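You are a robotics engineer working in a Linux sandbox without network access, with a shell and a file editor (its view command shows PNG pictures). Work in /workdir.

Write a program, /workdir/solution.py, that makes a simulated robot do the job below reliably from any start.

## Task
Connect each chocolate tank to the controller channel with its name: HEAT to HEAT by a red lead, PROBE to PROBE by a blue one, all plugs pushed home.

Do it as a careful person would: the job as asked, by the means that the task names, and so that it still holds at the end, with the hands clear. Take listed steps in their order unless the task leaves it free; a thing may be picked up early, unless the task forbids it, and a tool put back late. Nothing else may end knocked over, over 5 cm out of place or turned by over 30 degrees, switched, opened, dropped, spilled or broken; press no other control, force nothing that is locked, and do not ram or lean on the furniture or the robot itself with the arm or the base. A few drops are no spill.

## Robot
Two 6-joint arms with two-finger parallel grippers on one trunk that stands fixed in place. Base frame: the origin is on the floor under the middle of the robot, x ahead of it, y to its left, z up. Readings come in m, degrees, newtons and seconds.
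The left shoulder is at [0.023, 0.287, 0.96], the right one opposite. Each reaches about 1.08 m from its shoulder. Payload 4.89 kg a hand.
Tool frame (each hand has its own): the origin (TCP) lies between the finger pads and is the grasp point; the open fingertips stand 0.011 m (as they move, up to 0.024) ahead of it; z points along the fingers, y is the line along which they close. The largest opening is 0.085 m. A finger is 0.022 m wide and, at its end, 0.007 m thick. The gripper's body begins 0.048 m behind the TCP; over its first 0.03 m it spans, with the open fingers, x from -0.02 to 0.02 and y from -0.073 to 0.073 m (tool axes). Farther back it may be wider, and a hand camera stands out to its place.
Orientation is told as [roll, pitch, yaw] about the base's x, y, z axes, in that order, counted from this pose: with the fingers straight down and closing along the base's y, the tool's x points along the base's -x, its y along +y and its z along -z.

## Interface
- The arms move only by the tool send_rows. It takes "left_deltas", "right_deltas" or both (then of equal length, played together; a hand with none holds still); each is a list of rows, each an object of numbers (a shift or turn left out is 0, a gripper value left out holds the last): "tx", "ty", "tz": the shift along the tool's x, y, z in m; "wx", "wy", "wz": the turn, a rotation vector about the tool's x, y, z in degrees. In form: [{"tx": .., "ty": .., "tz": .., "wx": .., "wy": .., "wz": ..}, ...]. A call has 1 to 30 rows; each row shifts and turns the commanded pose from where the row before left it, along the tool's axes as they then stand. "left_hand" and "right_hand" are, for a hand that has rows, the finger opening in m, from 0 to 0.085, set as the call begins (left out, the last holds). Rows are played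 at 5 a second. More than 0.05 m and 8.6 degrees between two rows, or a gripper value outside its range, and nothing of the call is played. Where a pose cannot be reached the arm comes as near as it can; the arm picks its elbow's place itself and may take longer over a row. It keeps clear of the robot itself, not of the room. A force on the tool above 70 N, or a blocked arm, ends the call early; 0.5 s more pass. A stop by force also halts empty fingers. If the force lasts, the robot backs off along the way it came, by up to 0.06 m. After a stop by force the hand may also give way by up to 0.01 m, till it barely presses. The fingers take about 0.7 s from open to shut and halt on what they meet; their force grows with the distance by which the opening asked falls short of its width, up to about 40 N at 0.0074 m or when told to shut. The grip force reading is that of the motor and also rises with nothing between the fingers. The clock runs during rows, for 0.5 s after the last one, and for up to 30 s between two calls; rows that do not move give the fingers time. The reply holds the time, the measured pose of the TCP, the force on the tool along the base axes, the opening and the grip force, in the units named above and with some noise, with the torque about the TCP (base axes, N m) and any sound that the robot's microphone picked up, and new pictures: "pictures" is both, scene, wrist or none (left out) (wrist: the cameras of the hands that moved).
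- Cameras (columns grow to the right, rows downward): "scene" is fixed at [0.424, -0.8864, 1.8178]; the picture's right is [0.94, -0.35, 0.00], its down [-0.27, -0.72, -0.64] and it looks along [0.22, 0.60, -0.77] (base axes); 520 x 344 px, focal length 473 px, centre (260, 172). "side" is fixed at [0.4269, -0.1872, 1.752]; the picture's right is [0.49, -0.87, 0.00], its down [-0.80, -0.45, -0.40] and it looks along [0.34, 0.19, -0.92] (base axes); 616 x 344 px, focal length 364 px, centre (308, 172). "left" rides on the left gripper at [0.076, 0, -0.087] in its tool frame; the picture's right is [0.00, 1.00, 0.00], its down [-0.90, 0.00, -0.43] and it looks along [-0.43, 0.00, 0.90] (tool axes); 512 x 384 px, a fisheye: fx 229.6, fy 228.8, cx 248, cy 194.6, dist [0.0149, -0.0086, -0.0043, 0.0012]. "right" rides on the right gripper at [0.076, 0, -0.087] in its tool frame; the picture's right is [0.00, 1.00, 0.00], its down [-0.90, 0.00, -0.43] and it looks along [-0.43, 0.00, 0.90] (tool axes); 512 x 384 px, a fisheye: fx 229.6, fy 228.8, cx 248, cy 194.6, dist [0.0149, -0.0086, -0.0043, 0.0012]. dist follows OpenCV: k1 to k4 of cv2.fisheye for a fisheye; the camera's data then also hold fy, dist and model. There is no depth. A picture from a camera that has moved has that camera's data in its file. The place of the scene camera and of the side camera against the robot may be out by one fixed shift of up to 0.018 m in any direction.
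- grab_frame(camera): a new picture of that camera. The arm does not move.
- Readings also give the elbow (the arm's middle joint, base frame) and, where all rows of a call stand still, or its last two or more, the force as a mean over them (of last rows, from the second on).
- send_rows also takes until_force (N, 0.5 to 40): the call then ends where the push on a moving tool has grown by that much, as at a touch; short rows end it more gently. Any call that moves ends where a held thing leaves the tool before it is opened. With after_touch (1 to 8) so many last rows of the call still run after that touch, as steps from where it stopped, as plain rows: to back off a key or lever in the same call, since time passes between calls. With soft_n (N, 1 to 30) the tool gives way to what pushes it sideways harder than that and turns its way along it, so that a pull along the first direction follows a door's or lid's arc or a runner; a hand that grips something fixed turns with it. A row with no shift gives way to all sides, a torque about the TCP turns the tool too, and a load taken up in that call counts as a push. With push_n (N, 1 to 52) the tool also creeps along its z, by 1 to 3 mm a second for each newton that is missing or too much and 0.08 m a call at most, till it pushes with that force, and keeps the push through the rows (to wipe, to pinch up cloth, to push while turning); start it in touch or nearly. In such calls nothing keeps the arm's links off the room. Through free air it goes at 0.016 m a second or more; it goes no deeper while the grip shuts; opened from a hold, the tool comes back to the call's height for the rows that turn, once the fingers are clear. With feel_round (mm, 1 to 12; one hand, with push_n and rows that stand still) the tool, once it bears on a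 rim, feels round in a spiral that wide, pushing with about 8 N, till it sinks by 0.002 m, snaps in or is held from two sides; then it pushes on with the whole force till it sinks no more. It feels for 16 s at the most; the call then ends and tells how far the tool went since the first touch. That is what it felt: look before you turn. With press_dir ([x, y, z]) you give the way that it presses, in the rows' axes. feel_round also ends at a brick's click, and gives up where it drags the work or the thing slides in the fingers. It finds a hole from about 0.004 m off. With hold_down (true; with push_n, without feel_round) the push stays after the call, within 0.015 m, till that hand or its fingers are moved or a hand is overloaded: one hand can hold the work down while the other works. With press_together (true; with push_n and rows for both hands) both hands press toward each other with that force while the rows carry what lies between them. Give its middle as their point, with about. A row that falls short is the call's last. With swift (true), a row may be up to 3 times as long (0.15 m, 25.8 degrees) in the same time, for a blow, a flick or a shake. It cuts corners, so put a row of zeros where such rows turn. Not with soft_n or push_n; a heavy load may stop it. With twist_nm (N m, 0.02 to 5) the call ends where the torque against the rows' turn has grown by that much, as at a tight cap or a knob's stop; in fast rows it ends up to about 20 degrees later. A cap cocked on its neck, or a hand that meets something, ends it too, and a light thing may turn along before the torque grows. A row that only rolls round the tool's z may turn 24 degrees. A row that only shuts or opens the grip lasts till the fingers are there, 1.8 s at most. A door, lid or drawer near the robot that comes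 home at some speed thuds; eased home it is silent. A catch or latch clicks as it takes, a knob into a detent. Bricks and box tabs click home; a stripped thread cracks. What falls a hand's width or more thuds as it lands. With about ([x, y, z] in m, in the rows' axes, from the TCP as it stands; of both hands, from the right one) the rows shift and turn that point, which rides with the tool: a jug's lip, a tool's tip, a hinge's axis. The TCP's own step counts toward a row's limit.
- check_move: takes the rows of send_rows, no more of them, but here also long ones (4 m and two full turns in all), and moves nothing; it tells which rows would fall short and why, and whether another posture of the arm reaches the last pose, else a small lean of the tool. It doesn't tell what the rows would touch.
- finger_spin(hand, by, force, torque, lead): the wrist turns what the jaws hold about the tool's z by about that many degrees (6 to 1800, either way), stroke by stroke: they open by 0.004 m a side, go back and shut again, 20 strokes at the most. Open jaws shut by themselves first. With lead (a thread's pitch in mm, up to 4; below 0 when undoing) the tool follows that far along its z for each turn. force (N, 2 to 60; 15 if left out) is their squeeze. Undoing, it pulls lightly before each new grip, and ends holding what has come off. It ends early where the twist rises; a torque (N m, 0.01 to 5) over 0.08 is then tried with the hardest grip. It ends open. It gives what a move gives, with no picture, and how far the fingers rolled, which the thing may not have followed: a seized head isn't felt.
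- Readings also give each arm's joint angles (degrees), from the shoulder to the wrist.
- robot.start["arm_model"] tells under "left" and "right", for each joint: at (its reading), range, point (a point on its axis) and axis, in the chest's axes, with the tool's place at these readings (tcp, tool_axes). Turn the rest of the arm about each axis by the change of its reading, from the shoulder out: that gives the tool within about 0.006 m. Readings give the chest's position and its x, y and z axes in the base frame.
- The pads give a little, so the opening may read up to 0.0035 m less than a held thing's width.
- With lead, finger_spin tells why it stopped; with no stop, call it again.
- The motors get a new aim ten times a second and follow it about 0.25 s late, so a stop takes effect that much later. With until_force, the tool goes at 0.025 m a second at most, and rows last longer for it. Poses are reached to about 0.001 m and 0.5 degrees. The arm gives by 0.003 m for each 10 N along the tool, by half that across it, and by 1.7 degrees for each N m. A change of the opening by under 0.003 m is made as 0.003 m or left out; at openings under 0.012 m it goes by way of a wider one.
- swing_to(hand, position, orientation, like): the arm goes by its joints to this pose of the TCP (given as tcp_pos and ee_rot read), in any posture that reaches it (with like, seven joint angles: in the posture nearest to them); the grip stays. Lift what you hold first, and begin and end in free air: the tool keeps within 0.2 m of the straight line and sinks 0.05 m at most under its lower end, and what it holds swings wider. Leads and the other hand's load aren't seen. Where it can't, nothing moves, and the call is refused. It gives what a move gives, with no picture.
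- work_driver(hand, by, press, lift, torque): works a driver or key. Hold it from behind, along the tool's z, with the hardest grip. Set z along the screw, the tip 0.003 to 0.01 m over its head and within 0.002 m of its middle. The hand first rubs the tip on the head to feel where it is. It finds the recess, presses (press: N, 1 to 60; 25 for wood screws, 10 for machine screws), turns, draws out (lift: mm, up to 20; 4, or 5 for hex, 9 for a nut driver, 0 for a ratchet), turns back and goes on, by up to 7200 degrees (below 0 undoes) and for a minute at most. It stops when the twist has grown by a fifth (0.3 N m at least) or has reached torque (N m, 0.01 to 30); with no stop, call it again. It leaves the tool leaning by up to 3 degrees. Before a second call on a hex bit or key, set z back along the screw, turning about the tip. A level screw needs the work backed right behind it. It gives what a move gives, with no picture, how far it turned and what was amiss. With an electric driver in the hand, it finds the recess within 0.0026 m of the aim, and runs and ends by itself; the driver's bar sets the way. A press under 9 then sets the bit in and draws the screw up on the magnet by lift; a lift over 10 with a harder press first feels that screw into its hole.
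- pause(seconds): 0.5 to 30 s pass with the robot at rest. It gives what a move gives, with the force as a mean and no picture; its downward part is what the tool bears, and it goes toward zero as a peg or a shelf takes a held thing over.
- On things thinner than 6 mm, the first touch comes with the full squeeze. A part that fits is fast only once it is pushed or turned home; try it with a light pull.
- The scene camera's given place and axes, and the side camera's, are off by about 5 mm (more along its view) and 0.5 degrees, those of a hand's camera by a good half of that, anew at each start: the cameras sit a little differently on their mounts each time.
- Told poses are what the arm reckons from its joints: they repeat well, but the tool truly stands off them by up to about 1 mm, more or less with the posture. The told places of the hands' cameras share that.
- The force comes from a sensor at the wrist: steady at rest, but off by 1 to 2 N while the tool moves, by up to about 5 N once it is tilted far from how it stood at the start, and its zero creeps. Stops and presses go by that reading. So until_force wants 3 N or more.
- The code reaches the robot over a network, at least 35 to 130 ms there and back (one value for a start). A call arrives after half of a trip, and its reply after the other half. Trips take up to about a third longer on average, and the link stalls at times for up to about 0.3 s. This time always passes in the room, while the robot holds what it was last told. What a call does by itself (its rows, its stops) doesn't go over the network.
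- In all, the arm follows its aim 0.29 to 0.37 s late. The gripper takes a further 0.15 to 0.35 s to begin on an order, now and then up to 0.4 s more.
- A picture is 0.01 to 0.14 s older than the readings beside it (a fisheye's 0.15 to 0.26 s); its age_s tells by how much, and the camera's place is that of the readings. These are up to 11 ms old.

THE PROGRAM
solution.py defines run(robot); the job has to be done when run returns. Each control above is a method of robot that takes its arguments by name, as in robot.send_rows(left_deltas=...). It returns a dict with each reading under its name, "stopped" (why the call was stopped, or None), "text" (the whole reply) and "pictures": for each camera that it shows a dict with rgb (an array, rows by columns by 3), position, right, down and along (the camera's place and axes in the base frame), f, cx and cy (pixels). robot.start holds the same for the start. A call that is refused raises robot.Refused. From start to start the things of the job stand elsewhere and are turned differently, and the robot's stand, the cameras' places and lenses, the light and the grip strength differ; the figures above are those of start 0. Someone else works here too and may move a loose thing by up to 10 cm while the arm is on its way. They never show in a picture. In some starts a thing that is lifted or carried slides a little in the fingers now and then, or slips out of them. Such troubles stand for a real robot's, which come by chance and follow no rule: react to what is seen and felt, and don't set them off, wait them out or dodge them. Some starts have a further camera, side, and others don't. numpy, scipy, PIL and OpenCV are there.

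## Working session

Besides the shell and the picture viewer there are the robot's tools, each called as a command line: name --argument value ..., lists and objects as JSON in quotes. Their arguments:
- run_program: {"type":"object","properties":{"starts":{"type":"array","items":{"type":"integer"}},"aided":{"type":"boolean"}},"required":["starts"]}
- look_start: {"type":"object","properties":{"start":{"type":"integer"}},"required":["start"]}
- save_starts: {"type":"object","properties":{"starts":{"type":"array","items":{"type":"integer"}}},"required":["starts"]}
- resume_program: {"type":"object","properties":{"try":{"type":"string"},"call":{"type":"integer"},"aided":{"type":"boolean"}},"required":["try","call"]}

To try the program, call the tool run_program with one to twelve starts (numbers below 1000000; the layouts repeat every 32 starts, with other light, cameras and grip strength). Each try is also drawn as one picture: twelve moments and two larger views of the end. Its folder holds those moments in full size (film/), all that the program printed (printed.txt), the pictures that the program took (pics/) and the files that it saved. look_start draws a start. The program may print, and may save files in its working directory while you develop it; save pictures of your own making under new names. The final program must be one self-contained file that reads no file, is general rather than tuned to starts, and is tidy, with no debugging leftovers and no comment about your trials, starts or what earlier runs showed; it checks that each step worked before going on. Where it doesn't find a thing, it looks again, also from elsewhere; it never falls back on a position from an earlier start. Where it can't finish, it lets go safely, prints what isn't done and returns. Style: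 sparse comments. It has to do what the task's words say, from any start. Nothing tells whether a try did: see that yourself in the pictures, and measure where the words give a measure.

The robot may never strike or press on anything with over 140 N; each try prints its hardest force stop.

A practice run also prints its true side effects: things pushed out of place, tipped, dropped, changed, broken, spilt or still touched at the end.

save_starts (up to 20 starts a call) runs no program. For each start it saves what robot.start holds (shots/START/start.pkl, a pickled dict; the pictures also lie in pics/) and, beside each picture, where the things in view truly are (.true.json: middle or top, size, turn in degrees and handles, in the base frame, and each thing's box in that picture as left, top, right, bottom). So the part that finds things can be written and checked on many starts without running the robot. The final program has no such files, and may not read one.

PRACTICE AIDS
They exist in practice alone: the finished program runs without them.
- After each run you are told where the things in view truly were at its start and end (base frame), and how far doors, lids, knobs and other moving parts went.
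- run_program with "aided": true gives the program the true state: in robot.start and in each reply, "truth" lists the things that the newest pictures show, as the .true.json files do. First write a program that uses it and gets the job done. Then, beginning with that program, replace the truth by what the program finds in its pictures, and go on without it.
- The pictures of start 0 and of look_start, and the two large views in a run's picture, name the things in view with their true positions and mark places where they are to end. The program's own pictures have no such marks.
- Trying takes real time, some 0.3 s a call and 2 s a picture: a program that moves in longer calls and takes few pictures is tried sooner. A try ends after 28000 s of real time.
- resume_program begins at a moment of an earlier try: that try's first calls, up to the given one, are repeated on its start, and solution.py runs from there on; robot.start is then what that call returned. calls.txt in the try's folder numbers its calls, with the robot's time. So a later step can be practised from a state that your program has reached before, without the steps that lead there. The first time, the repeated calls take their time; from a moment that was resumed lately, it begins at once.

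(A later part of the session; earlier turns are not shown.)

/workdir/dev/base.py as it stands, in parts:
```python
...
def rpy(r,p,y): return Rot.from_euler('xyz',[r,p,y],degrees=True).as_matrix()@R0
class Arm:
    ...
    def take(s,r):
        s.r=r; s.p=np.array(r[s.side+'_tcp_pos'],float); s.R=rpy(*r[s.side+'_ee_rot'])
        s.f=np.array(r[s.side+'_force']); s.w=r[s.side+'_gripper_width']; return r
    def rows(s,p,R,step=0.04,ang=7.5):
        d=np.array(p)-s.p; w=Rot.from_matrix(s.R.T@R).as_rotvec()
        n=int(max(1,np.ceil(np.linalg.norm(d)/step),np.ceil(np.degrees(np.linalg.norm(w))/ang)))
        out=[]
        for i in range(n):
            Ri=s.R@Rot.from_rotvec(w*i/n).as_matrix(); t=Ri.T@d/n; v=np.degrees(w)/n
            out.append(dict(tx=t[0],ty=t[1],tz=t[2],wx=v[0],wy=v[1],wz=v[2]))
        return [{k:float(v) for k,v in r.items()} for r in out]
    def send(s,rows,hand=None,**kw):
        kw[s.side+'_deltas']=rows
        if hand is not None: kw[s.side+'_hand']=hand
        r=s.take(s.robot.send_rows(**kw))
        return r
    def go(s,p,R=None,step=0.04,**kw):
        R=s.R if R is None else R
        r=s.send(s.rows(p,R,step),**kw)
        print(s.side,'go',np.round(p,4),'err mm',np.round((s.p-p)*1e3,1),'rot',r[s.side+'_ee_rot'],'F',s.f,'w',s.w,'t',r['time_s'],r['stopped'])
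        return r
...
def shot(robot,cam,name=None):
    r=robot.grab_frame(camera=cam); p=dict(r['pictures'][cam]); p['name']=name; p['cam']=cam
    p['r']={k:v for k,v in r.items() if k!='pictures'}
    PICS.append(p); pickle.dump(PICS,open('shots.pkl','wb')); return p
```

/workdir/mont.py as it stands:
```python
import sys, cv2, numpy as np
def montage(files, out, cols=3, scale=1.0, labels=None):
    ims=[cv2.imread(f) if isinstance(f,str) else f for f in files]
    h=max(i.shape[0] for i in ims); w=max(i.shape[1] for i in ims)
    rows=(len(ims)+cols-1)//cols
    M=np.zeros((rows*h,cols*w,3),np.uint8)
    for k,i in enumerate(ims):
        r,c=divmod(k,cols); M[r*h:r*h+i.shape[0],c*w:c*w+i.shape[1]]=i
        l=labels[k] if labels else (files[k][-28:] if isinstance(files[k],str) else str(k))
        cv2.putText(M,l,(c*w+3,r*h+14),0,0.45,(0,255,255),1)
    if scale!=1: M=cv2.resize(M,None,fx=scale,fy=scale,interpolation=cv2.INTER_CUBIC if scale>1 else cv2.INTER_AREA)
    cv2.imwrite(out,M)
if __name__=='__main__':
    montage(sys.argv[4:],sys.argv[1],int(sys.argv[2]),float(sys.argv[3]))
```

View /workdir/tmp/a.png

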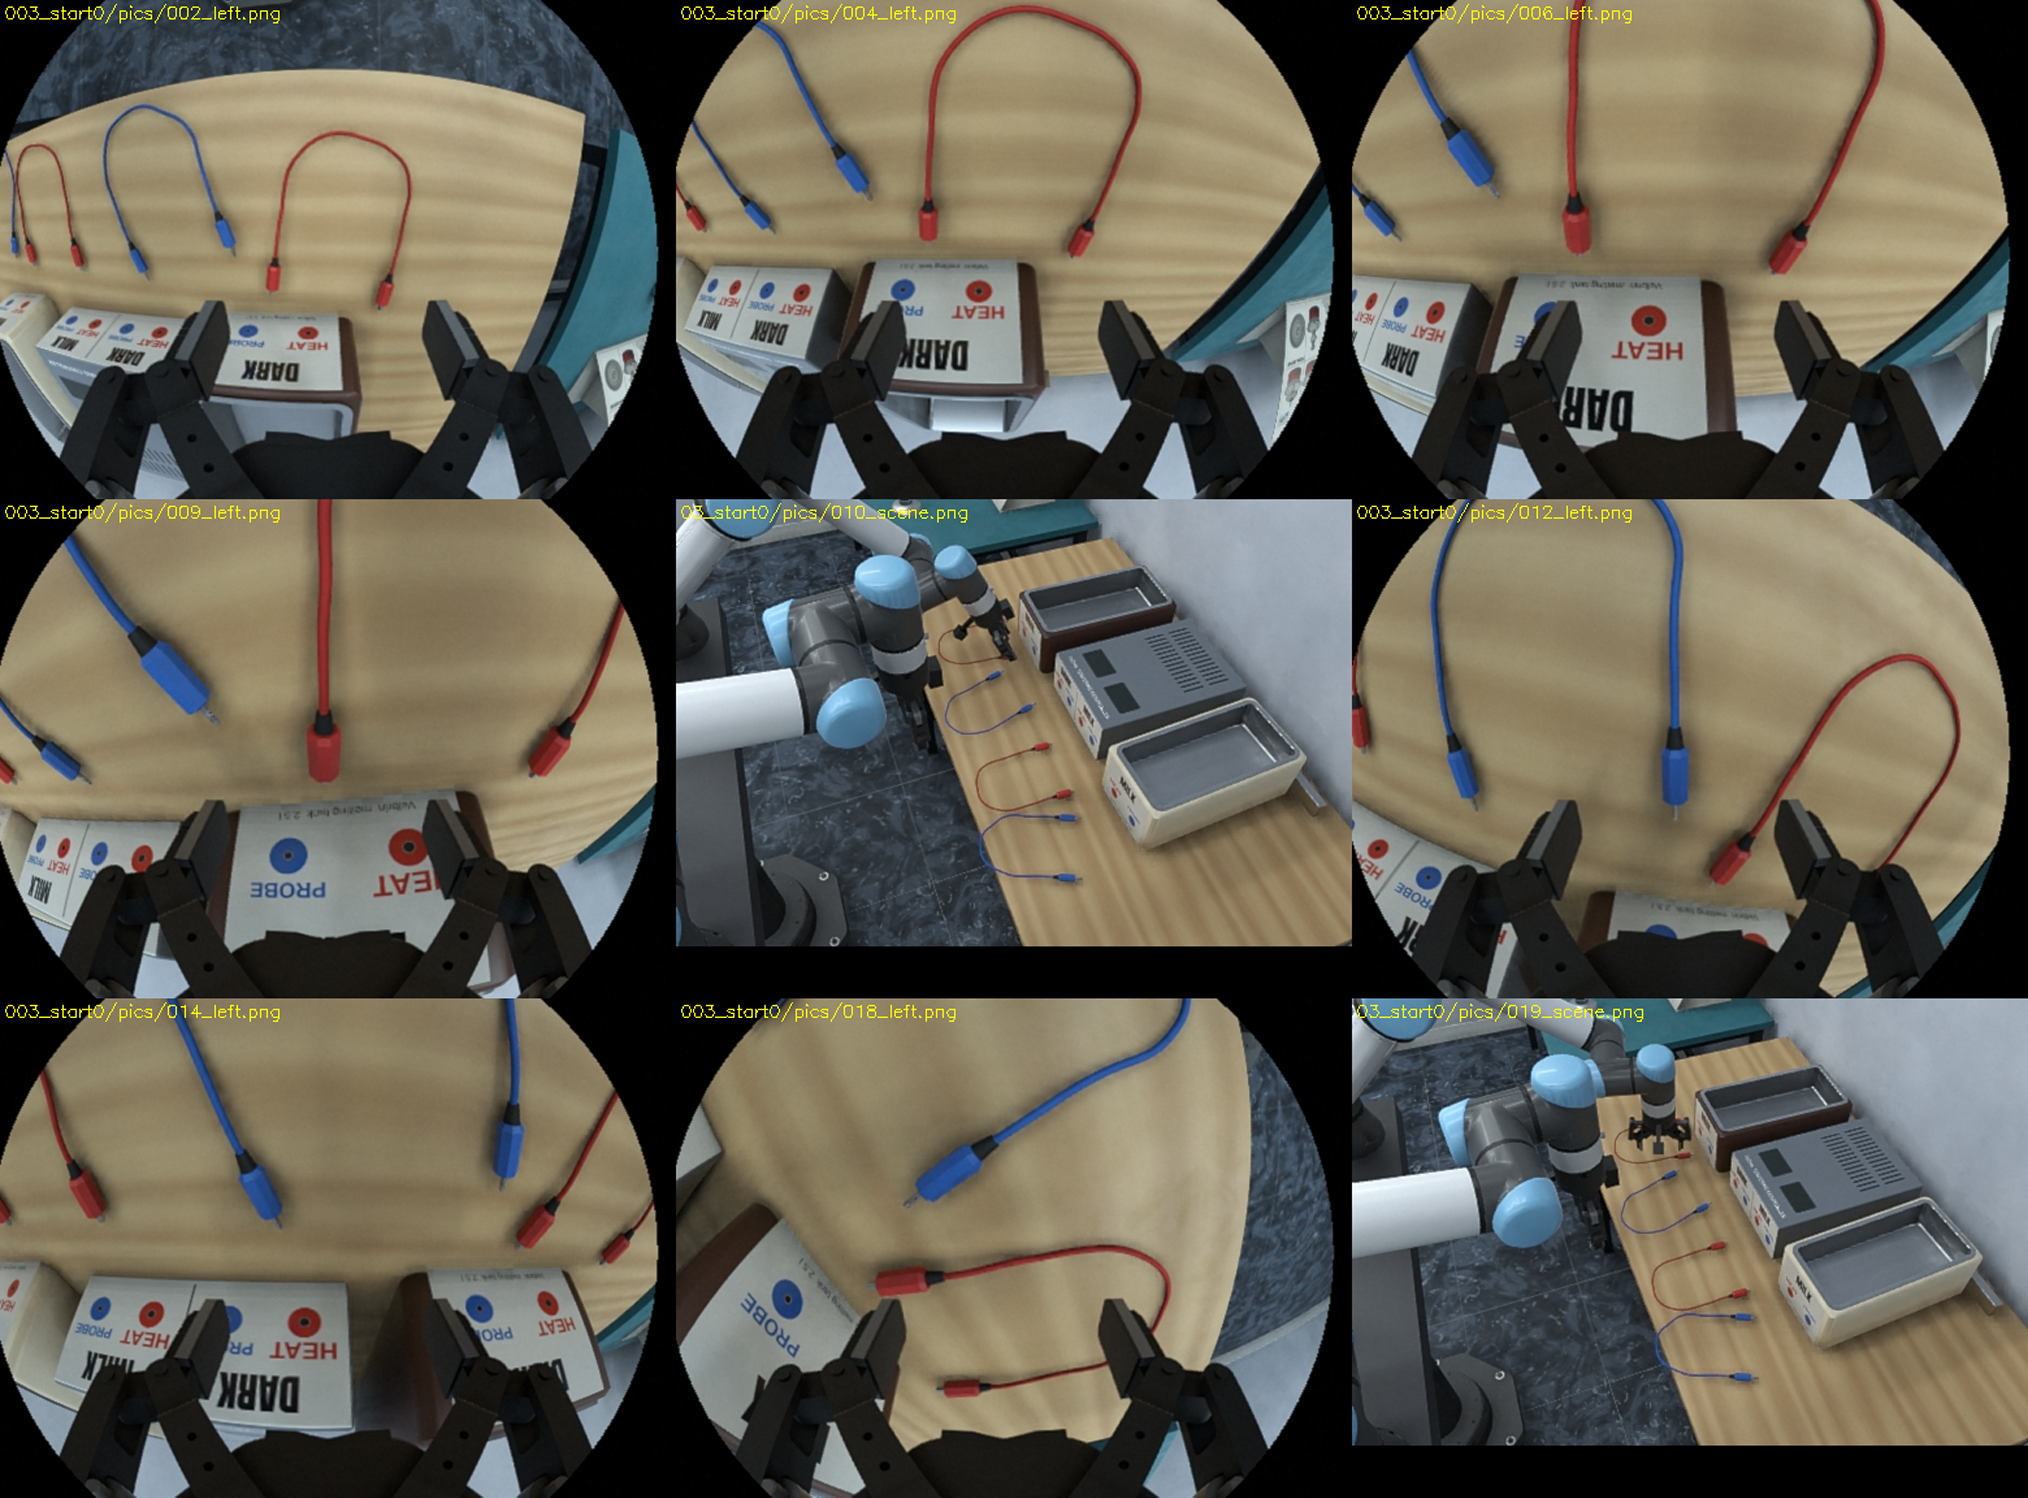

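```bash
cd /workdir; cat > dev/cam.py <<'E'
import numpy as np, cv2, json
def load(png):
    p=json.load(open(png[:-4]+'.json')); p['rgb']=cv2.imread(png)[:,:,::-1].copy()
    return p
def axes(p): return np.array([p['right'],p['down'],p['along']],float)
def proj(p,X):
    c=(np.asarray(X,float)-p['position'])@axes(p).T
    if p.get('model')=='fisheye':
        r=np.hypot(c[...,0],c[...,1])+1e-12; t=np.arctan2(r,c[...,2]); k=p['dist']
        td=t*(1+k[0]*t**2+k[1]*t**4+k[2]*t**6+k[3]*t**8)
        return np.stack([p['cx']+p['f']*td*c[...,0]/r,p['cy']+p['fy']*td*c[...,1]/r],-1)
    return np.stack([p['cx']+p['f']*c[...,0]/c[...,2],p['cy']+p['f']*c[...,1]/c[...,2]],-1)
def ray(p,uv):
    uv=np.asarray(uv,float)
    x=(uv[...,0]-p['cx'])/p['f']; y=(uv[...,1]-p['cy'])/p.get('fy',p['f'])
    if p.get('model')=='fisheye':
        td=np.hypot(x,y)+1e-12; t=td.copy(); k=p['dist']
        for _ in range(8): t=td/(1+k[0]*t**2+k[1]*t**4+k[2]*t**6+k[3]*t**8)
        c=np.stack([np.sin(t)*x/td,np.sin(t)*y/td,np.cos(t)],-1)
    else:
        c=np.stack([x,y,np.ones_like(x)],-1); c/=np.linalg.norm(c,axis=-1,keepdims=True)
    return c@axes(p)
def ortho(p,o,u,v,nu,nv,res):
    a=(np.arange(nu)-nu/2+.5)*res; b=(np.arange(nv)-nv/2+.5)*res
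    X=np.array(o)+a[None,:,None]*np.array(u)+b[:,None,None]*np.array(v)
    m=proj(p,X).astype(np.float32)
    return cv2.remap(p['rgb'],m[...,0],m[...,1],cv2.INTER_CUBIC)
def tri(obs):
    A=np.zeros((3,3));b=np.zeros(3)
    for p,uv in obs:
        d=ray(p,uv); M=np.eye(3)-np.outer(d,d); A+=M; b+=M@np.array(p['position'])
    return np.linalg.solve(A,b)
E
python3 - <<'E'
import sys; sys.path.insert(0,'dev')
from cam import *
from mont import montage
P={k:load(f'runs/003_start0/pics/{k}_left.png') for k in ['002','004','006','009','012','014','018']}
def grid(im,res):
    im=im[:,:,::-1].copy(); n=int(round(0.005/res))
    for x in range(im.shape[1]//2%n,im.shape[1],n): cv2.line(im,(x,0),(x,8),(255,255,255),1);cv2.line(im,(x,im.shape[0]//2-3),(x,im.shape[0]//2+3),(255,255,255),1)
    for y in range(im.shape[0]//2%n,im.shape[0],n): cv2.line(im,(0,y),(8,y),(255,255,255),1)
    return im
ims=[]
for k in ['002','009','018']:
  for c,y in [((0.81,0.143,0.747),-10),((0.758,0.094,0.746),15)]:
    u=np.array([np.cos(np.radians(y)),np.sin(np.radians(y)),0]); v=np.array([u[1],-u[0],0])
    ims.append(grid(ortho(P[k],c,u,v,700,300,0.0001),0.0001))
S=tri([(P['006'],((1648-1352)/1.3,321/1.3)),(P['009'],(409/1.3,(846-499)/1.3)),(P['014'],(549/1.3,(1303-998)/1.3)),(P['002'],(308/1.3,332/1.3))]);print(S)
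S2=tri([(P['009'],(288/1.3,(856-499)/1.3)),(P['014'],(479/1.3,(1308-998)/1.3)),(P['002'],(247/1.3,331/1.3))]);print(S2)
S3=tri([(P['006'],((1435-1352)/1.3,313/1.3)),(P['009'],(143/1.3,(858-499)/1.3)),(P['014'],(304/1.3,(1322-998)/1.3))]);print(S3)
for s in S,S2: ims.append(grid(ortho(P['009'],s,(0,-1,0),(0,0,-1),700,300,0.0001),0.0001))
montage(ims,'tmp/a.png',2)
E
```

```text
[0.86811745 0.18190864 0.77800898]
[0.8686562  0.11147523 0.77718421]
[ 0.88505585 -0.01359826  0.77668831]
```

View /workdir/tmp/a.png

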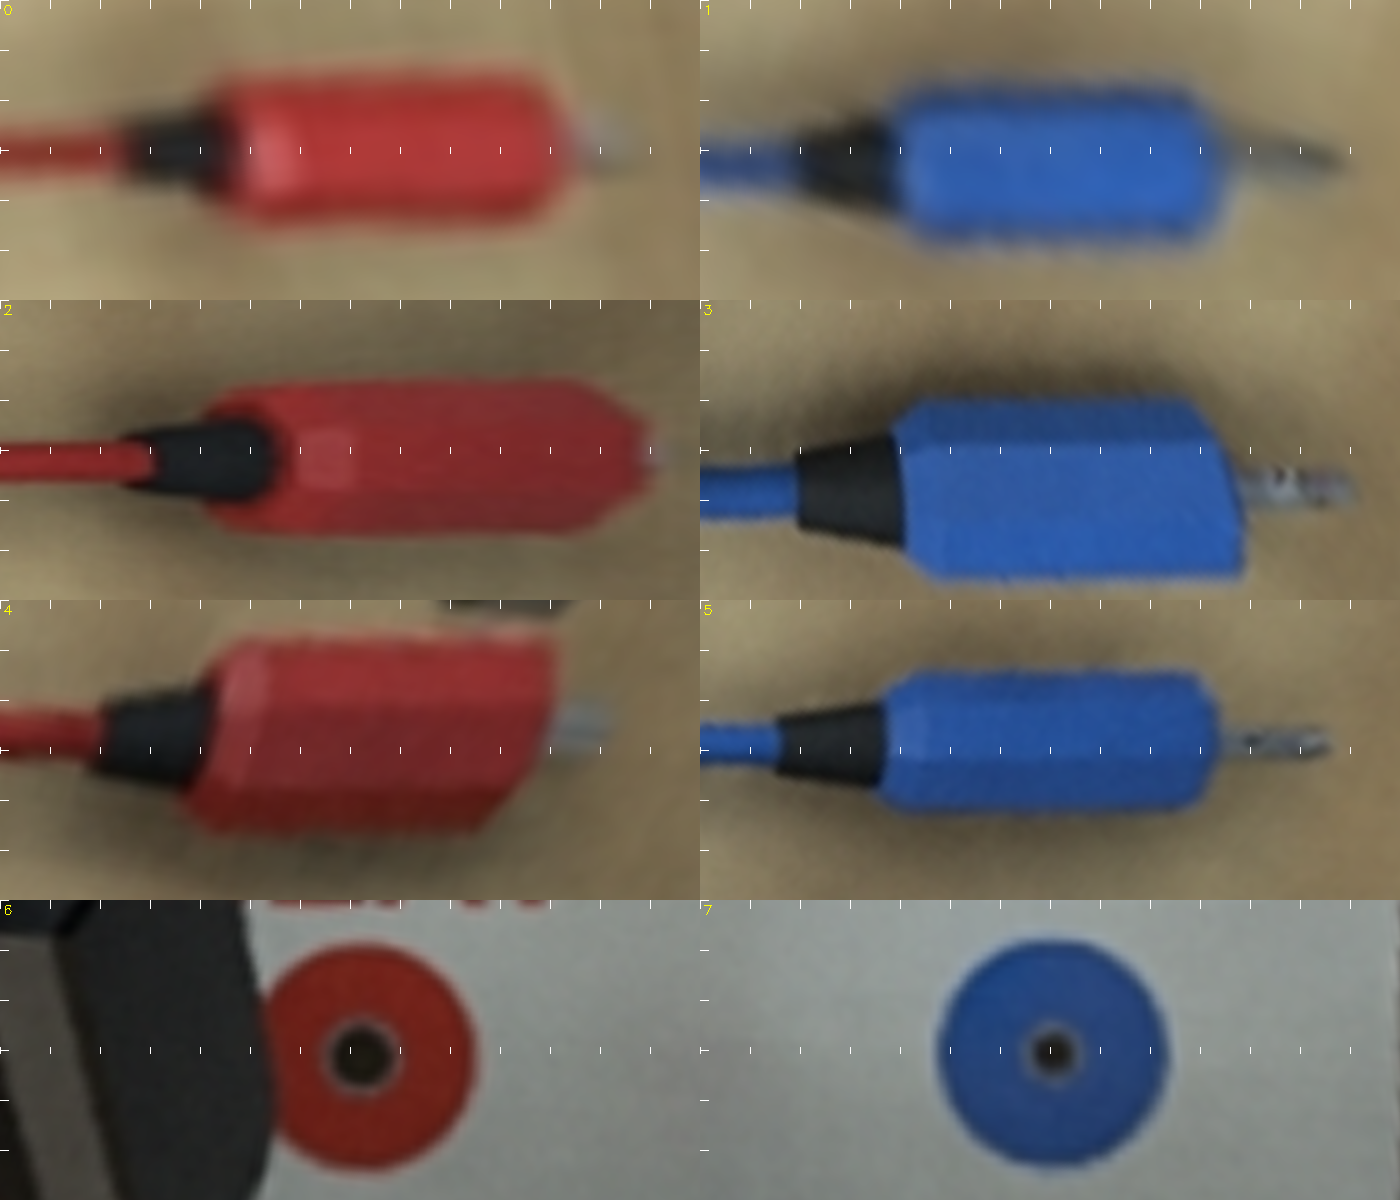

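```bash
cd /workdir; cat > dev/e2.py <<'E'
def tr(r,name='plug'):
    return [(t['name'][:4],t['centre'],t.get('yaw'),t.get('tilt')) for t in r['truth'] if (name in t['name'] or 'tank' in t['name']) and t['centre'][1]>-0.06]
def run(robot):
    L=Arm(robot,'left')
    PIT=15
    R=rpy(0,-PIT,0)
    L.go([0.72,0.33,0.80],R,hand=0.014)
    L.go([0.72,0.33,0.775],R)
    r=L.go([0.72,0.33,0.755],R,until_force=4); print(r['text'])
    r=robot.pause(seconds=0.5); L.take(r); print(L.p,L.f); zt=L.p[2]
    shot(robot,'left')
    L.go([0.72,0.33,0.80],R,hand=0.03)
    def do(c,yaw,front,half,S,syaw,pin):
        u=np.array([np.cos(np.radians(yaw)),np.sin(np.radians(yaw)),0])
        R=rpy(0,-PIT,yaw)
        tip=np.array(c)+u*(front-0.0165)
        p=tip-R[:,2]*0.023; p[2]=zt+0.002
        L.go(p+[0,0,0.04],R,hand=0.032); shot(robot,'left')
        L.go(p,R); L.go(p,R); shot(robot,'left')
        r=L.send([{}]*3,hand=0.0); print(r['text'][:400]); q=shot(robot,'left'); print(tr(q['r']))
        face=np.array(c)+u*front; face[2]=0.74+half
        g=L.R.T@(face-L.p); print('g',g)
        L.go(L.p+[0,0,0.03]-u*0.01,R); q=shot(robot,'left'); print(tr(q['r']))
        R=rpy(0,-PIT,syaw); n=np.array([np.cos(np.radians(syaw)),np.sin(np.radians(syaw)),0])
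        home=np.array(S)-R@g
        L.go(home-n*0.04,R); q=shot(robot,'left'); print(tr(q['r']))
        L.go(home-n*(pin+0.003),R);L.go(home-n*(pin+0.003),R); q=shot(robot,'left'); print(tr(q['r'])); shot(robot,'side')
        for k in range(14):
            r=L.send([dict(zip(['tx','ty','tz'],map(float,L.R.T@n*0.002))),{},{}])
            print(k,np.round((L.p-home)*1e3,1),L.f,r['left_moment'],r['stopped'],[l for l in r['text'].split('\n') if 'sound' in l or 'hear' in l])
            if -L.f@n>12: break
        q=shot(robot,'left'); print(tr(q['r']))
        r=L.send([dict(zip(['tx','ty','tz'],map(float,-L.R.T@n*0.003))),{},{}]); print(L.p-home,L.f)
        r=L.send([{}]*3,push_n=25,feel_round=4,press_dir=[float(v) for v in L.R.T@n]); print(r['text']); print(L.p-home)
        q=shot(robot,'left'); print(tr(q['r']))
        L.send([{}]*3,hand=0.032)
        L.go(L.p+[0,0,0.06]-n*0.02); q=shot(robot,'left'); print(tr(q['r'])); shot(robot,'side')
    do((0.831,0.272,0.747),-10,0.0155,0.0075,(0.8681,0.1819,0.777),-1,0.0095)
    do((0.758,0.094,0.746),15,0.0135,0.0065,(0.8686,0.1115,0.777),-1,0.014)
E
cat dev/base.py dev/e2.py > solution.py
```

```text
(no output)
```

run_program --starts '[0]' --aided true

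```text
start 0: the program ran to its end; ended at 77 s after 64 calls; force stops 0; side effects: none; picture: runs/004_start0/film.png
truly, at the start (base frame, m): red lead middle [0.715, 0.225, 0.743]; red plug middle [0.831, 0.272, 0.747], turned -100.0 degrees; red plug middle [0.81, 0.143, 0.747], turned -100.0 degrees; blue lead middle [0.669, 0.003, 0.743]; blue plug middle [0.758, 0.094, 0.746], turned -75.0 degrees; blue plug middle [0.791, -0.032, 0.746], turned -75.0 degrees; red lead middle [0.672, -0.209, 0.743]; red plug middle [0.781, -0.147, 0.747], turned -92.0 degrees; red plug middle [0.777, -0.277, 0.747], turned -92.0 degrees; blue lead middle [0.637, -0.346, 0.743]; blue plug middle [0.764, -0.331, 0.746], turned -114.0 degrees; blue plug middle [0.711, -0.45, 0.746], turned -114.0 degrees
truly, at the end (base frame, m): red lead middle [0.729, 0.148, 0.752]; red plug middle [0.852, 0.181, 0.776], turned -90.0 degrees; red plug middle [0.809, 0.14, 0.747], turned -57.0 degrees; blue lead middle [0.716, 0.057, 0.751]; blue plug middle [0.849, 0.112, 0.776], turned -91.0 degrees; blue plug middle [0.793, -0.031, 0.746], turned -95.0 degrees; red lead middle [0.672, -0.209, 0.743]; red plug middle [0.781, -0.147, 0.747], turned -92.0 degrees; red plug middle [0.777, -0.277, 0.747], turned -92.0 degrees; blue lead middle [0.637, -0.346, 0.743]; blue plug middle [0.764, -0.331, 0.746], turned -114.0 degrees; blue plug middle [0.711, -0.45, 0.746], turned -114.0 degrees; dark chocolate tank middle [1.043, 0.144, 0.803], turned -91.0 degrees; tempering controller middle [1.055, -0.1, 0.795], turned -90.0 degrees
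t 46.0 None
[('red ', [0.852, 0.182, 0.777], -89.0, 88), ('red ', [0.809, 0.14, 0.747], -57.0, 90), ('blue', [0.838, 0.113, 0.776], -91.0, 90), ('blue', [0.792, -0.031, 0.746], -91.0, 90), ('dark', [1.042, 0.145, 0.803], -91.0, 0)]
0 [-14.    0.7  -0.5] [-0.3  0.2 -1.1] [-0.04, -0.07, -0.01] None []
1 [-12.8  -0.1  -0.7] [-1.5  0.3 -1.4] [-0.06, -0.06, -0.03] None []
2 [-11.3   0.   -0.6] [-3.8 -0.3 -2.1] [-0.07, 0.06, -0.05] None []
3 [-10.   -0.2  -0.4] [-6.6  0.2 -2.5] [-0.07, 0.13, -0.03] None []
4 [-7.4 -0.1 -0.7] [-4.4  0.8 -1.7] [-0.07, 0.06, -0.03] None []
5 [-6.7 -0.3 -0.5] [-8.5  0.3 -1.1] [-0.02, 0.05, -0.02] None []
6 [-5.8 -0.1 -0.4] [-12.4   0.3   0. ] [-0.05, 0.1, -0.03] None []
[('red ', [0.852, 0.182, 0.777], -90.0, 88), ('red ', [0.809, 0.14, 0.747], -57.0, 90), ('blue', [0.848, 0.113, 0.776], -91.0, 89), ('blue', [0.792, -0.031, 0.746], -93.0, 90), ('dark', [1.042, 0.145, 0.803], -91.0, 0)]
[-6.01662128e-03  2.33363438e-05 -6.96819385e-04] [-3.3 -1.6 -2.3]
time_s: 73.4
left_tcp_pos: [0.8423, 0.1097, 0.8007]
left_ee_rot: [3.7, -14.7, -1.4]
left_force: [-11.1, -0.7, 4.4]
left_mean force: [-8.19, 0.13, -0.54]
left_moment: [-0.11, 0.06, -0.09]
left_gripper_width: 0.0128
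left_finger_force: 40.1
left_joint angles: [14.5, 54.1, 0.0, 66.3, 133.9, 96.9, 12.8]
left_elbow: [0.3919, 0.327, 1.2089]
right_tcp_pos: [0.5031, -0.2456, 1.0581]
right_ee_rot: [0.0, 0.0, -0.1]
right_force: [0.1, -0.1, -0.5]
right_mean force: [0.08, 0.02, -0.44]
right_moment: [0.01, 0.02, 0.01]
right_gripper_width: 0.0853
right_finger_force: 0.1
right_joint angles: [5.1, -3.4, 0.0, 105.8, 102.4, 90.0, 5.2]
right_elbow: [0.0339, -0.415, 1.384]
left joints allow a turn about the tool's z of: [180.0, -160.0]
the left tool went since the first touch: [0.001, -0.003, 0.0005]
chest position: [-0.0003, 0.0001, 0.96]
chest axes: [[1.0, 0.0, 0.0004], [0.0, 1.0, 0.0], [-0.0004, 0.0, 1.0]]
[-4.91662128e-03 -2.87666366e-03  3.18061518e-06]
[('red ', [0.852, 0.181, 0.776], -90.0, 89), ('red ', [0.809, 0.14, 0.747], -57.0, 90), ('blue', [0.849, 0.112, 0.777], -90.0, 88), ('blue', [0.793, -0.031, 0.746], -95.0, 90), ('dark', [1.043, 0.144, 0.803], -91.0, 0)]
left go [0.8223 0.11   0.8608] err mm [ 3.1  1.1 -3.2] rot [3.6, -14.7, -1.4] F [-0.4  0.2 -1.4] w 0.0315 t 76.6 None
[('red ', [0.852, 0.181, 0.776], -90.0, 89), ('red ', [0.809, 0.14, 0.747], -57.0, 90), ('blue', [0.849, 0.112, 0.776], -91.0, 90), ('blue', [0.793, -0.031, 0.746], -95.0, 90), ('dark', [1.043, 0.144, 0.803], -91.0, 0)]
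```

```bash
cd /workdir; grep -v -E '^(right|chest|left_elbow|left_joint|left joints)' runs/004_start0/printed.txt | cut -c1-230 | head -75; python3 mont.py tmp/a.png 4 1 $(ls runs/004_start0/pics/*_left.png | tail -n +2)
```

```text
left go [0.72 0.33 0.8 ] err mm [0.2 0.4 0.3] rot [0.2, -14.8, -0.2] F [-0.5  0.4 -0.5] w 0.0141 t 2.7 None
left go [0.72  0.33  0.775] err mm [ 0.2 -0.3  0. ] rot [0.0, -15.4, 0.3] F [ 0.   0.7 -0.8] w 0.0141 t 3.5 None
left go [0.72  0.33  0.755] err mm [ 0.2 -0.2 11.7] rot [-0.4, -15.2, -0.1] F [-0.5  0.1  1. ] w 0.0141 t 4.8 stopped in row 1 (left hand): the force on the tool changed by as much as was asked; the commanded pose now lies on the 
time_s: 4.8
left_tcp_pos: [0.7202, 0.3298, 0.7667]
left_ee_rot: [-0.4, -15.2, -0.1]
left_force: [-0.5, 0.1, 1.0]
left_moment: [-0.01, -0.05, 0.0]
left_gripper_width: 0.0141
left_finger_force: 0.0
stopped in row 1 (left hand): the force on the tool changed by as much as was asked; the commanded pose now lies on the row's line, as far along as the tool got
[0.7202 0.3299 0.7667] [0.1 0.  0.3]
left go [0.72 0.33 0.8 ] err mm [-0.2  0.1  0. ] rot [0.2, -14.9, 0.3] F [ 0.   0.2 -0.6] w 0.03 t 7.3 None
left go [0.8242 0.2732 0.8087] err mm [ 0.1 -1.1  0.1] rot [0.2, -14.9, -10.1] F [-0.5  1.  -0.7] w 0.0328 t 8.7 None
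left go [0.8242 0.2732 0.7687] err mm [-0.6  0.4 -0.3] rot [0.1, -15.0, -10.0] F [-0.1 -0.1 -0.4] w 0.0328 t 9.8 None
left go [0.8242 0.2732 0.7687] err mm [0.6 0.3 0.1] rot [-0.3, -14.9, -9.9] F [ 0.   0.2 -0.1] w 0.0328 t 10.7 None
time_s: 12.6
left_tcp_pos: [0.8248, 0.2735, 0.7689]
left_ee_rot: [-0.4, -14.9, -9.9]
left_force: [-0.5, 0.2, 0.4]
left_mean force: [-0.39, 0.3, 0.0]
left_moment: [-0.04, -0.08, -0.02]
left_gripper_width: 0.0147
left_finger_force: 39.5
[('red ', [0.831, 0.273, 0.747], -100.0, 90), ('red ', [0.81, 0.143, 0.747], -100.0, 90), ('blue', [0.758, 0.094, 0.746], -75.0, 90), ('blue', [0.791, -0.032, 0.746], -75.0, 90), ('dark', [1.042, 0.145, 0.803], -91.0, 0)]
g [-0.0156277  -0.00025512  0.02630522]
left go [0.815  0.2752 0.7989] err mm [-0.6 -0.2 -0.5] rot [0.1, -15.0, -10.0] F [ 0.3  0.4 -1.6] w 0.0147 t 13.5 None
[('red ', [0.821, 0.274, 0.777], -100.0, 90), ('red ', [0.81, 0.143, 0.747], -100.0, 90), ('blue', [0.758, 0.094, 0.746], -75.0, 90), ('blue', [0.791, -0.032, 0.746], -75.0, 90), ('dark', [1.042, 0.145, 0.803], -91.0, 0)]
left go [0.8062 0.1832 0.7984] err mm [0.3 0.1 0.2] rot [0.0, -15.1, -1.1] F [ 0.2  0.5 -0.9] w 0.0147 t 14.8 None
[('red ', [0.813, 0.184, 0.777], -91.0, 90), ('red ', [0.809, 0.142, 0.747], -71.0, 90), ('blue', [0.758, 0.094, 0.746], -75.0, 90), ('blue', [0.791, -0.032, 0.746], -75.0, 90), ('dark', [1.042, 0.145, 0.803], -91.0, 0)]
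left go [0.8337 0.1828 0.7984] err mm [-0.2  0.   0.2] rot [0.0, -15.2, -1.1] F [-0.3  0.4 -0.4] w 0.0147 t 15.8 None
left go [0.8337 0.1828 0.7984] err mm [-0.3 -0.1  0.4] rot [0.0, -15.2, -1.1] F [-0.6  0.3 -0.4] w 0.0147 t 16.6 None
[('red ', [0.84, 0.183, 0.777], -91.0, 90), ('red ', [0.809, 0.141, 0.747], -67.0, 90), ('blue', [0.758, 0.094, 0.746], -75.0, 90), ('blue', [0.791, -0.032, 0.746], -75.0, 90), ('dark', [1.042, 0.145, 0.803], -91.0, 0)]
0 [-10.6   0.3  -0.5] [-0.8  1.1 -1.4] [-0.15, -0.13, -0.06] None []
1 [-9.4 -0.1 -0.8] [-2.4 -1.  -2.1] [-0.07, 0.14, -0.08] None []
2 [-8.1  0.1 -0.6] [-5.4  0.2 -2.5] [-0.12, 0.06, -0.08] None []
3 [-6.9 -0.  -0.5] [-7.2  1.2 -1.5] [-0.12, 0.09, -0.05] None []
4 [-5.8 -0.  -0.3] [-12.1   0.7  -0.5] [-0.16, 0.12, -0.06] None []
[('red ', [0.847, 0.183, 0.776], -91.0, 89), ('red ', [0.809, 0.141, 0.747], -66.0, 90), ('blue', [0.758, 0.094, 0.746], -75.0, 90), ('blue', [0.791, -0.032, 0.746], -75.0, 90), ('dark', [1.042, 0.145, 0.803], -91.0, 0)]
[-0.0060043  -0.00013735 -0.00056414] [-1.1  0.7 -4. ]
time_s: 33.8
left_tcp_pos: [0.8461, 0.1817, 0.7994]
left_ee_rot: [-1.5, -10.7, 1.7]
left_force: [-3.5, 1.1, -1.4]
left_mean force: [-9.52, 0.96, -0.72]
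left_moment: [-0.07, -0.1, -0.08]
left_gripper_width: 0.0147
left_finger_force: 40.1
the left tool went since the first touch: [0.0059, -0.0007, 0.0017]
heard: snap
stopped in row 3 (left hand): it sank and bears again, or is held from two sides; the commanded pose is now the measured one
[-0.0001043  -0.00083735  0.00103586]
[('red ', [0.852, 0.182, 0.778], -89.0, 85), ('red ', [0.81, 0.141, 0.747], -65.0, 90), ('blue', [0.758, 0.094, 0.746], -75.0, 90), ('blue', [0.791, -0.032, 0.746], -75.0, 90), ('dark', [1.042, 0.145, 0.803], -91.0, 0)]
left go [0.8266 0.1819 0.8585] err mm [ 0.2 -0.   0.6] rot [-1.5, -10.8, 1.7] F [-1.1 -0.3 -0.7] w 0.0315 t 36.9 None
[('red ', [0.852, 0.182, 0.777], -89.0, 88), ('red ', [0.81, 0.141, 0.747], -65.0, 90), ('blue', [0.758, 0.094, 0.746], -75.0, 90), ('blue', [0.791, -0.032, 0.746], -75.0, 90), ('dark', [1.042, 0.145, 0.803], -91.0, 0)]
left go [0.7494 0.0917 0.8087] err mm [-0.1  0.5 -0.5] rot [-0.1, -14.9, 15.2] F [ 0.2  0.8 -0.1] w 0.0315 t 38.5 None
left go [0.7494 0.0917 0.7687] err mm [-0.4 -0.9  0.7] rot [-0.1, -15.0, 15.2] F [-0.5  0.2  1. ] w 0.0315 t 39.4 None
left go [0.7494 0.0917 0.7687] err mm [0.7 0.7 0.7] rot [0.0, -15.0, 14.7] F [-0.4 -0.9  2.4] w 0.0315 t 40.2 None
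time_s: 42.1
left_tcp_pos: [0.7502, 0.0926, 0.7702]
left_ee_rot: [0.3, -15.0, 14.7]
left_force: [0.3, 1.6, 4.4]
left_mean force: [-0.11, 1.06, 3.55]
left_moment: [0.04, 0.05, -0.04]
left_gripper_width: 0.0128
left_finger_force: 39.8

[('red ', [0.852, 0.182, 0.777], -89.0, 88), ('red ', [0.809, 0.14, 0.748], -56.0, 91), ('blue', [0.757, 0.095, 0.746], -75.0, 90), ('blue', [0.791, -0.032, 0.746], -75.0, 90), ('dark', [1.042, 0.145, 0.803], -91.0, 0)]
g [-0.01453657 -0.00070331  0.02842782]
left go [0.7405 0.09   0.8002] err mm [-0.4 -0.4 -3. ] rot [0.2, -14.9, 14.7] F [-0.3 -0.7 -0.7] w 0.0128 t 43.0 None
[('red ', [0.852, 0.182, 0.777], -89.0, 88), ('red ', [0.809, 0.14, 0.747], -57.0, 90), ('blue', [0.747, 0.092, 0.774], -75.0, 90), ('blue', [0.791, -0.032, 0.746], -75.0, 90), ('dark', [1.042, 0.145, 0.803], -91.0, 0)]
left go [0.8072 0.1133 0.8007] err mm [-0.2  0.2  1.4] rot [-0.4, -15.3, -0.5] F [-0.5  0.3 -0.7] w 0.0128 t 44.3 None
[('red ', [0.852, 0.182, 0.777], -89.0, 88), ('red ', [0.809, 0.14, 0.747], -57.0, 90), ('blue', [0.814, 0.114, 0.778], -91.0, 90), ('blue', [0.792, -0.031, 0.746], -88.0, 90), ('dark', [1.042, 0.145, 0.803], -91.0, 0)]
left go [0.8302 0.1129 0.8007] err mm [-0.4 -0.1  0. ] rot [0.3, -15.0, -1.2] F [-0.6  0.3 -0.2] w 0.0128 t 45.2 None
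left go [0.8302 0.1129 0.8007] err mm [ 0.5  0.1 -0.4] rot [-0.2, -14.9, -1.0] F [-0.8  0.2 -0.5] w 0.0128 t 46.0 None
```

View /workdir/tmp/a.png

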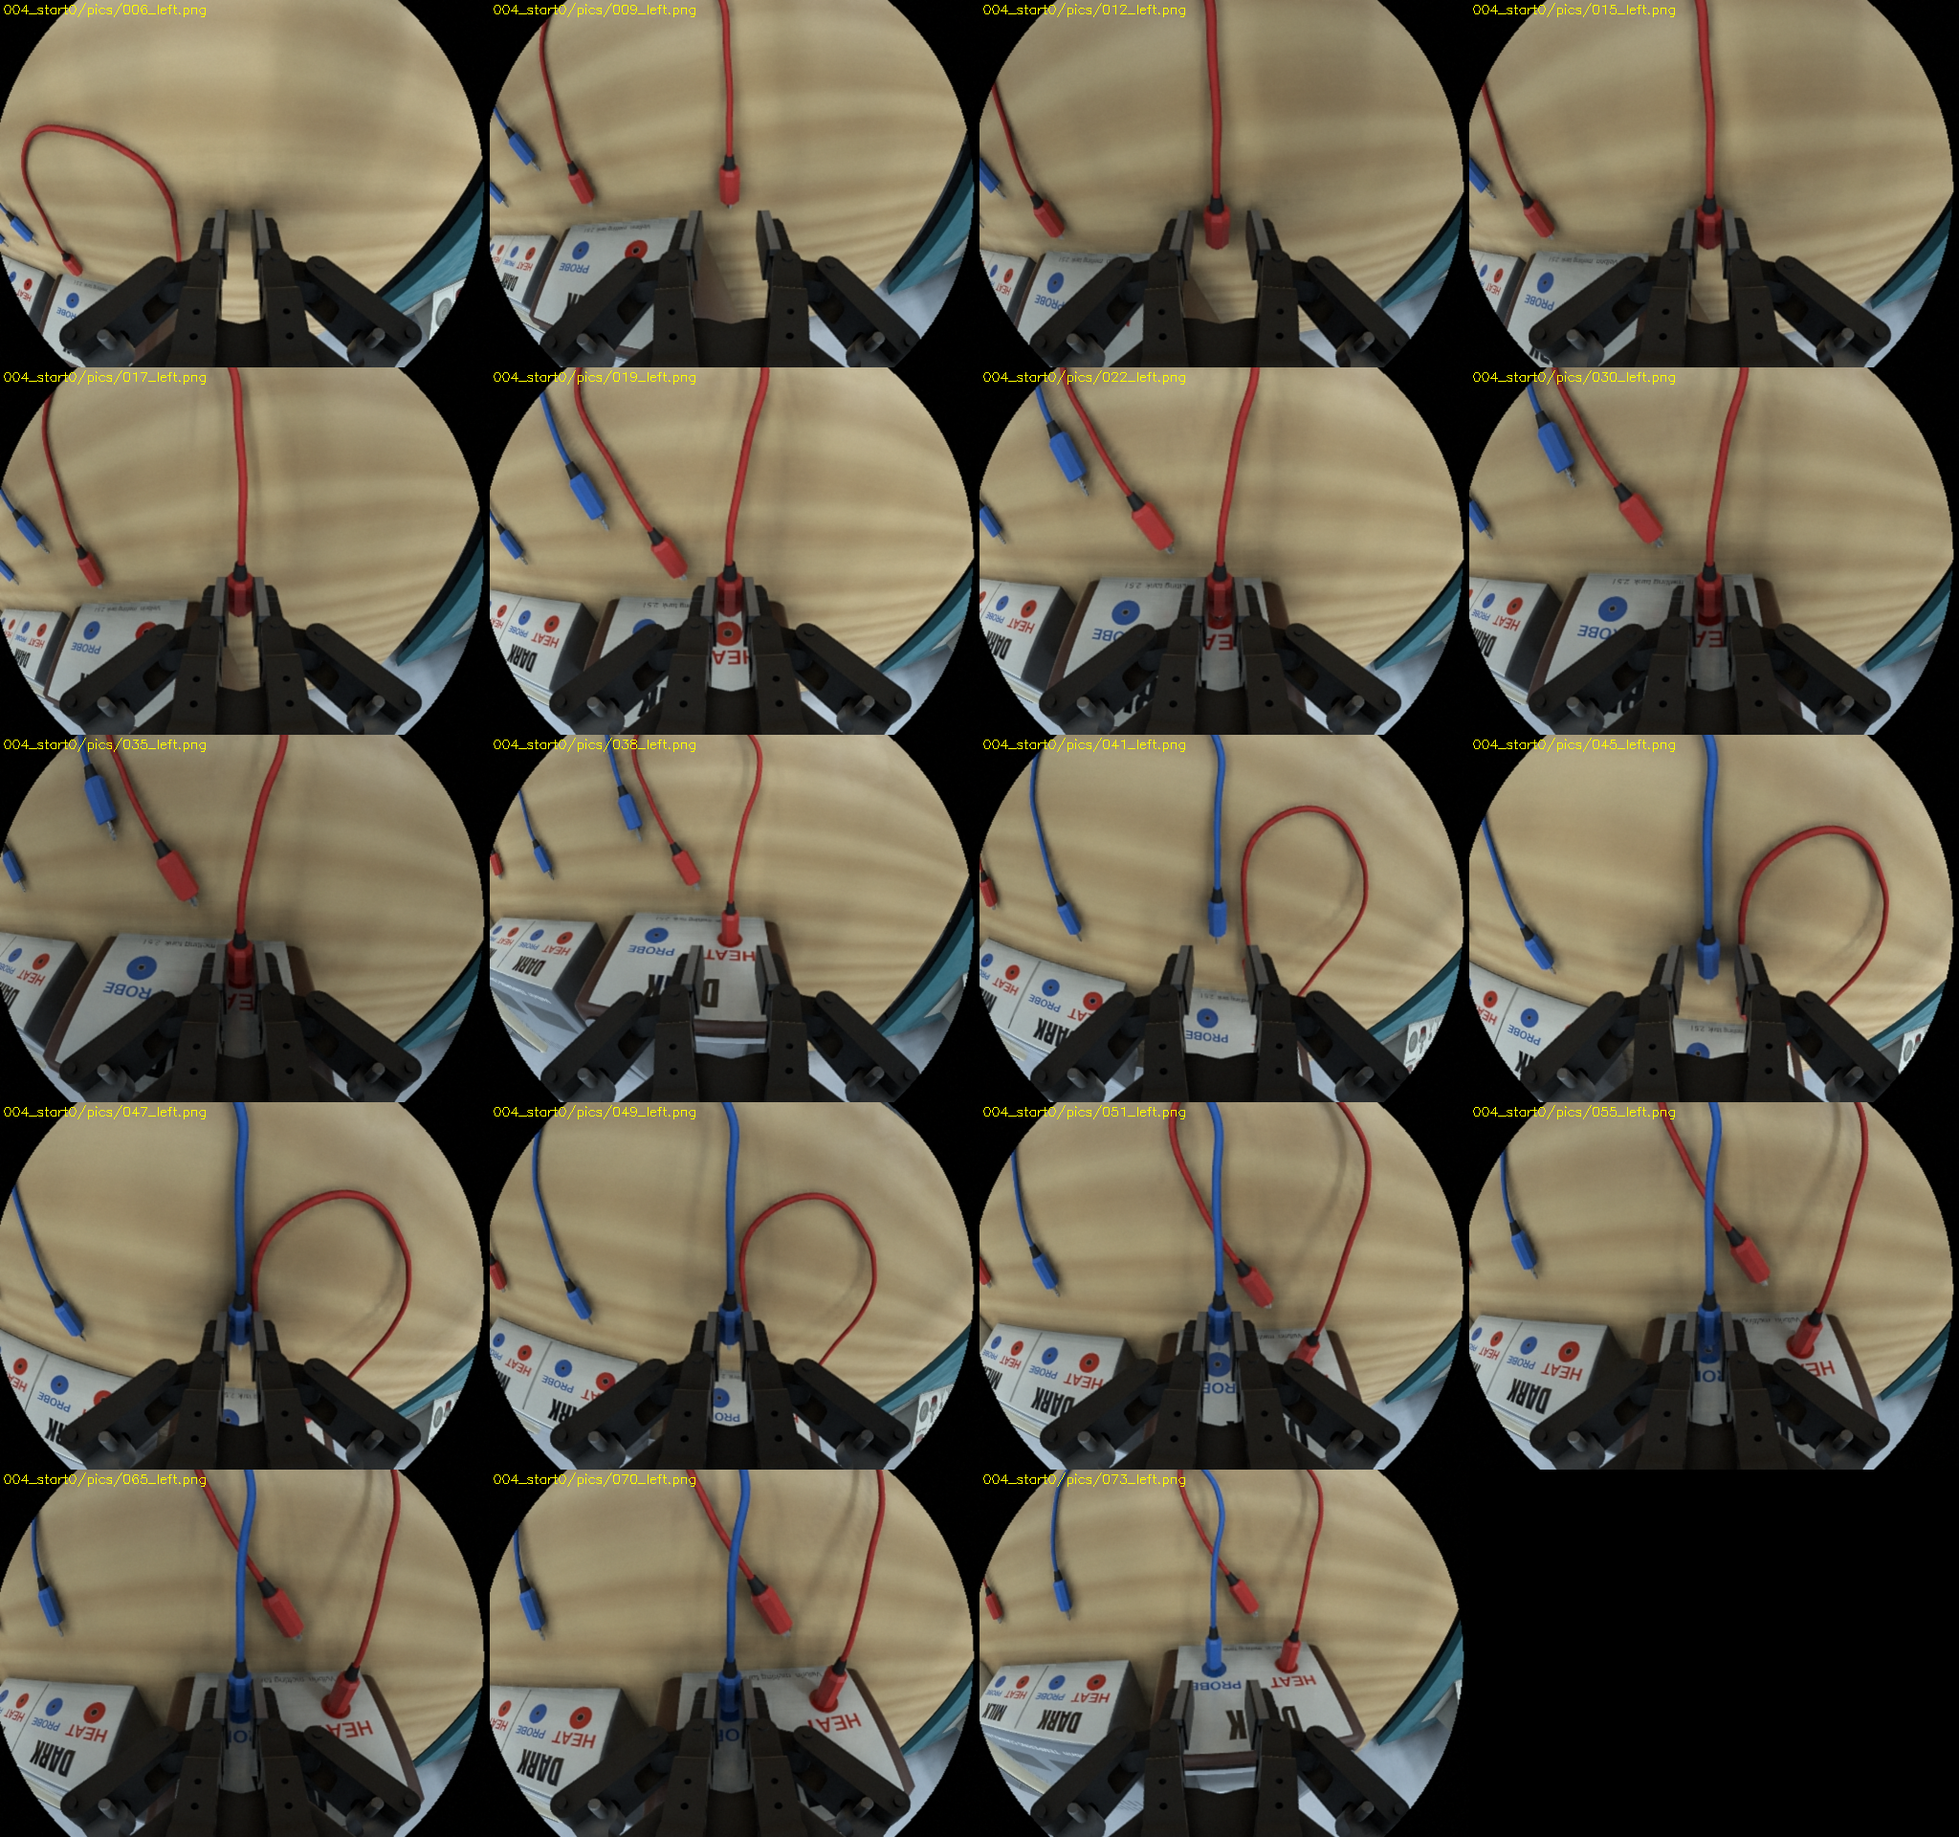

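```bash
cd /workdir; cat > dev/e3.py <<'E'
def tr(r,name='plug'):
    return [(t['name'][:4],t['centre'],t.get('yaw'),t.get('tilt')) for t in r['truth'] if (name in t['name'] or 'tank' in t['name']) and t['centre'][0]>0.825]
def heard(r): return [l[:200] for l in r['text'].split('\n') if 'heard' in l]
def run(robot):
    L=Arm(robot,'left')
    PIT=15; zt=0.7667
    def quiet(p,R=None,**kw):
        return L.send(L.rows(p,L.R if R is None else R),**kw)
    def exact(p,R):
        e=[]
        for i in range(5):
            quiet(p,R); e.append(np.round((L.p-p)*1e3,1).tolist())
            if np.abs(L.p-p).max()<0.00031: break
        return e
    def do(c,yaw,front,half,S,syaw,pin,offs):
        u=np.array([np.cos(np.radians(yaw)),np.sin(np.radians(yaw)),0])
        R=rpy(0,-PIT,yaw)
        tip=np.array(c)+u*(front-0.0165)
        p=tip-R[:,2]*0.023; p[2]=zt+0.0015
        quiet(p+[0,0,0.04],R,hand=0.028)
        print(exact(p,R))
        r=L.send([{}]*3,hand=0.0)
        face=np.array(c)+u*front; face[2]=0.74+half
        g=L.R.T@(face-L.p); g[1]=0; print('g',g)
        quiet(L.p+[0,0,0.03]-u*0.01,R)
        R=rpy(0,-PIT,syaw); n=np.array([np.cos(np.radians(syaw)),np.sin(np.radians(syaw)),0])
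        home=np.array(S)-R@g
        quiet(home-n*0.05,R); shot(robot,'left')
        for o in offs:
            print('off',o,exact(home-n*(pin+0.003)+np.array([0,o[0],o[1]])*1e-3,R))
            d=L.R.T@n
            r=L.send([dict(zip(['tx','ty','tz'],map(float,d*0.0015)))]*6,until_force=7)
            print('   ',np.round((L.p-home)*1e3,1),L.f,r['left_moment'],(r['stopped'] or '')[:18],heard(r))
            L.send([dict(zip(['tx','ty','tz'],map(float,-d*0.008)))])
        print(exact(home-n*(pin+0.003),R))
        d=L.R.T@n
        for k in range(26):
            r=L.send([dict(zip(['tx','ty','tz'],map(float,d*0.0012))),{},{}])
            print(k,np.round((L.p-home)*1e3,1),r['left_mean force'],r['left_ee_rot'],heard(r))
            if -L.f@n>30: break
        q=shot(robot,'left'); print(tr(q['r']))
        for k in range(12):
            r=L.send([dict(zip(['tx','ty','tz'],map(float,-d*0.0012))),{},{}])
            print('back',k,np.round((L.p-home)*1e3,1),r['left_mean force'],heard(r))
            if L.f@n>5: break
        r=L.send([dict(zip(['tx','ty','tz'],map(float,d*0.002)))]*8,until_force=25)
        print(np.round((L.p-home)*1e3,1),L.f,r['stopped'],heard(r))
        r=L.send([dict(zip(['tx','ty','tz'],map(float,-d*0.003)))]); print(np.round((L.p-home)*1e3,1),L.f)
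        L.send([{}]*3,hand=0.028)
        quiet(L.p+[0,0,0.06]-n*0.02); q=shot(robot,'left'); print(tr(q['r']))
    offs=[(0,0),(1,0),(2,0),(3,0),(-1,0),(-2,0),(-3,0),(0,1),(0,2),(0,3),(0,-1),(0,-2),(0,-3)]
    do((0.758,0.094,0.746),15,0.0135,0.0065,(0.8686,0.1115,0.777),-1,0.014,offs)
    do((0.831,0.272,0.747),-10,0.0155,0.0075,(0.8681,0.1815,0.777),-1,0.0095,offs)
E
cat dev/base.py dev/e3.py > solution.py
```

```text
(no output)
```

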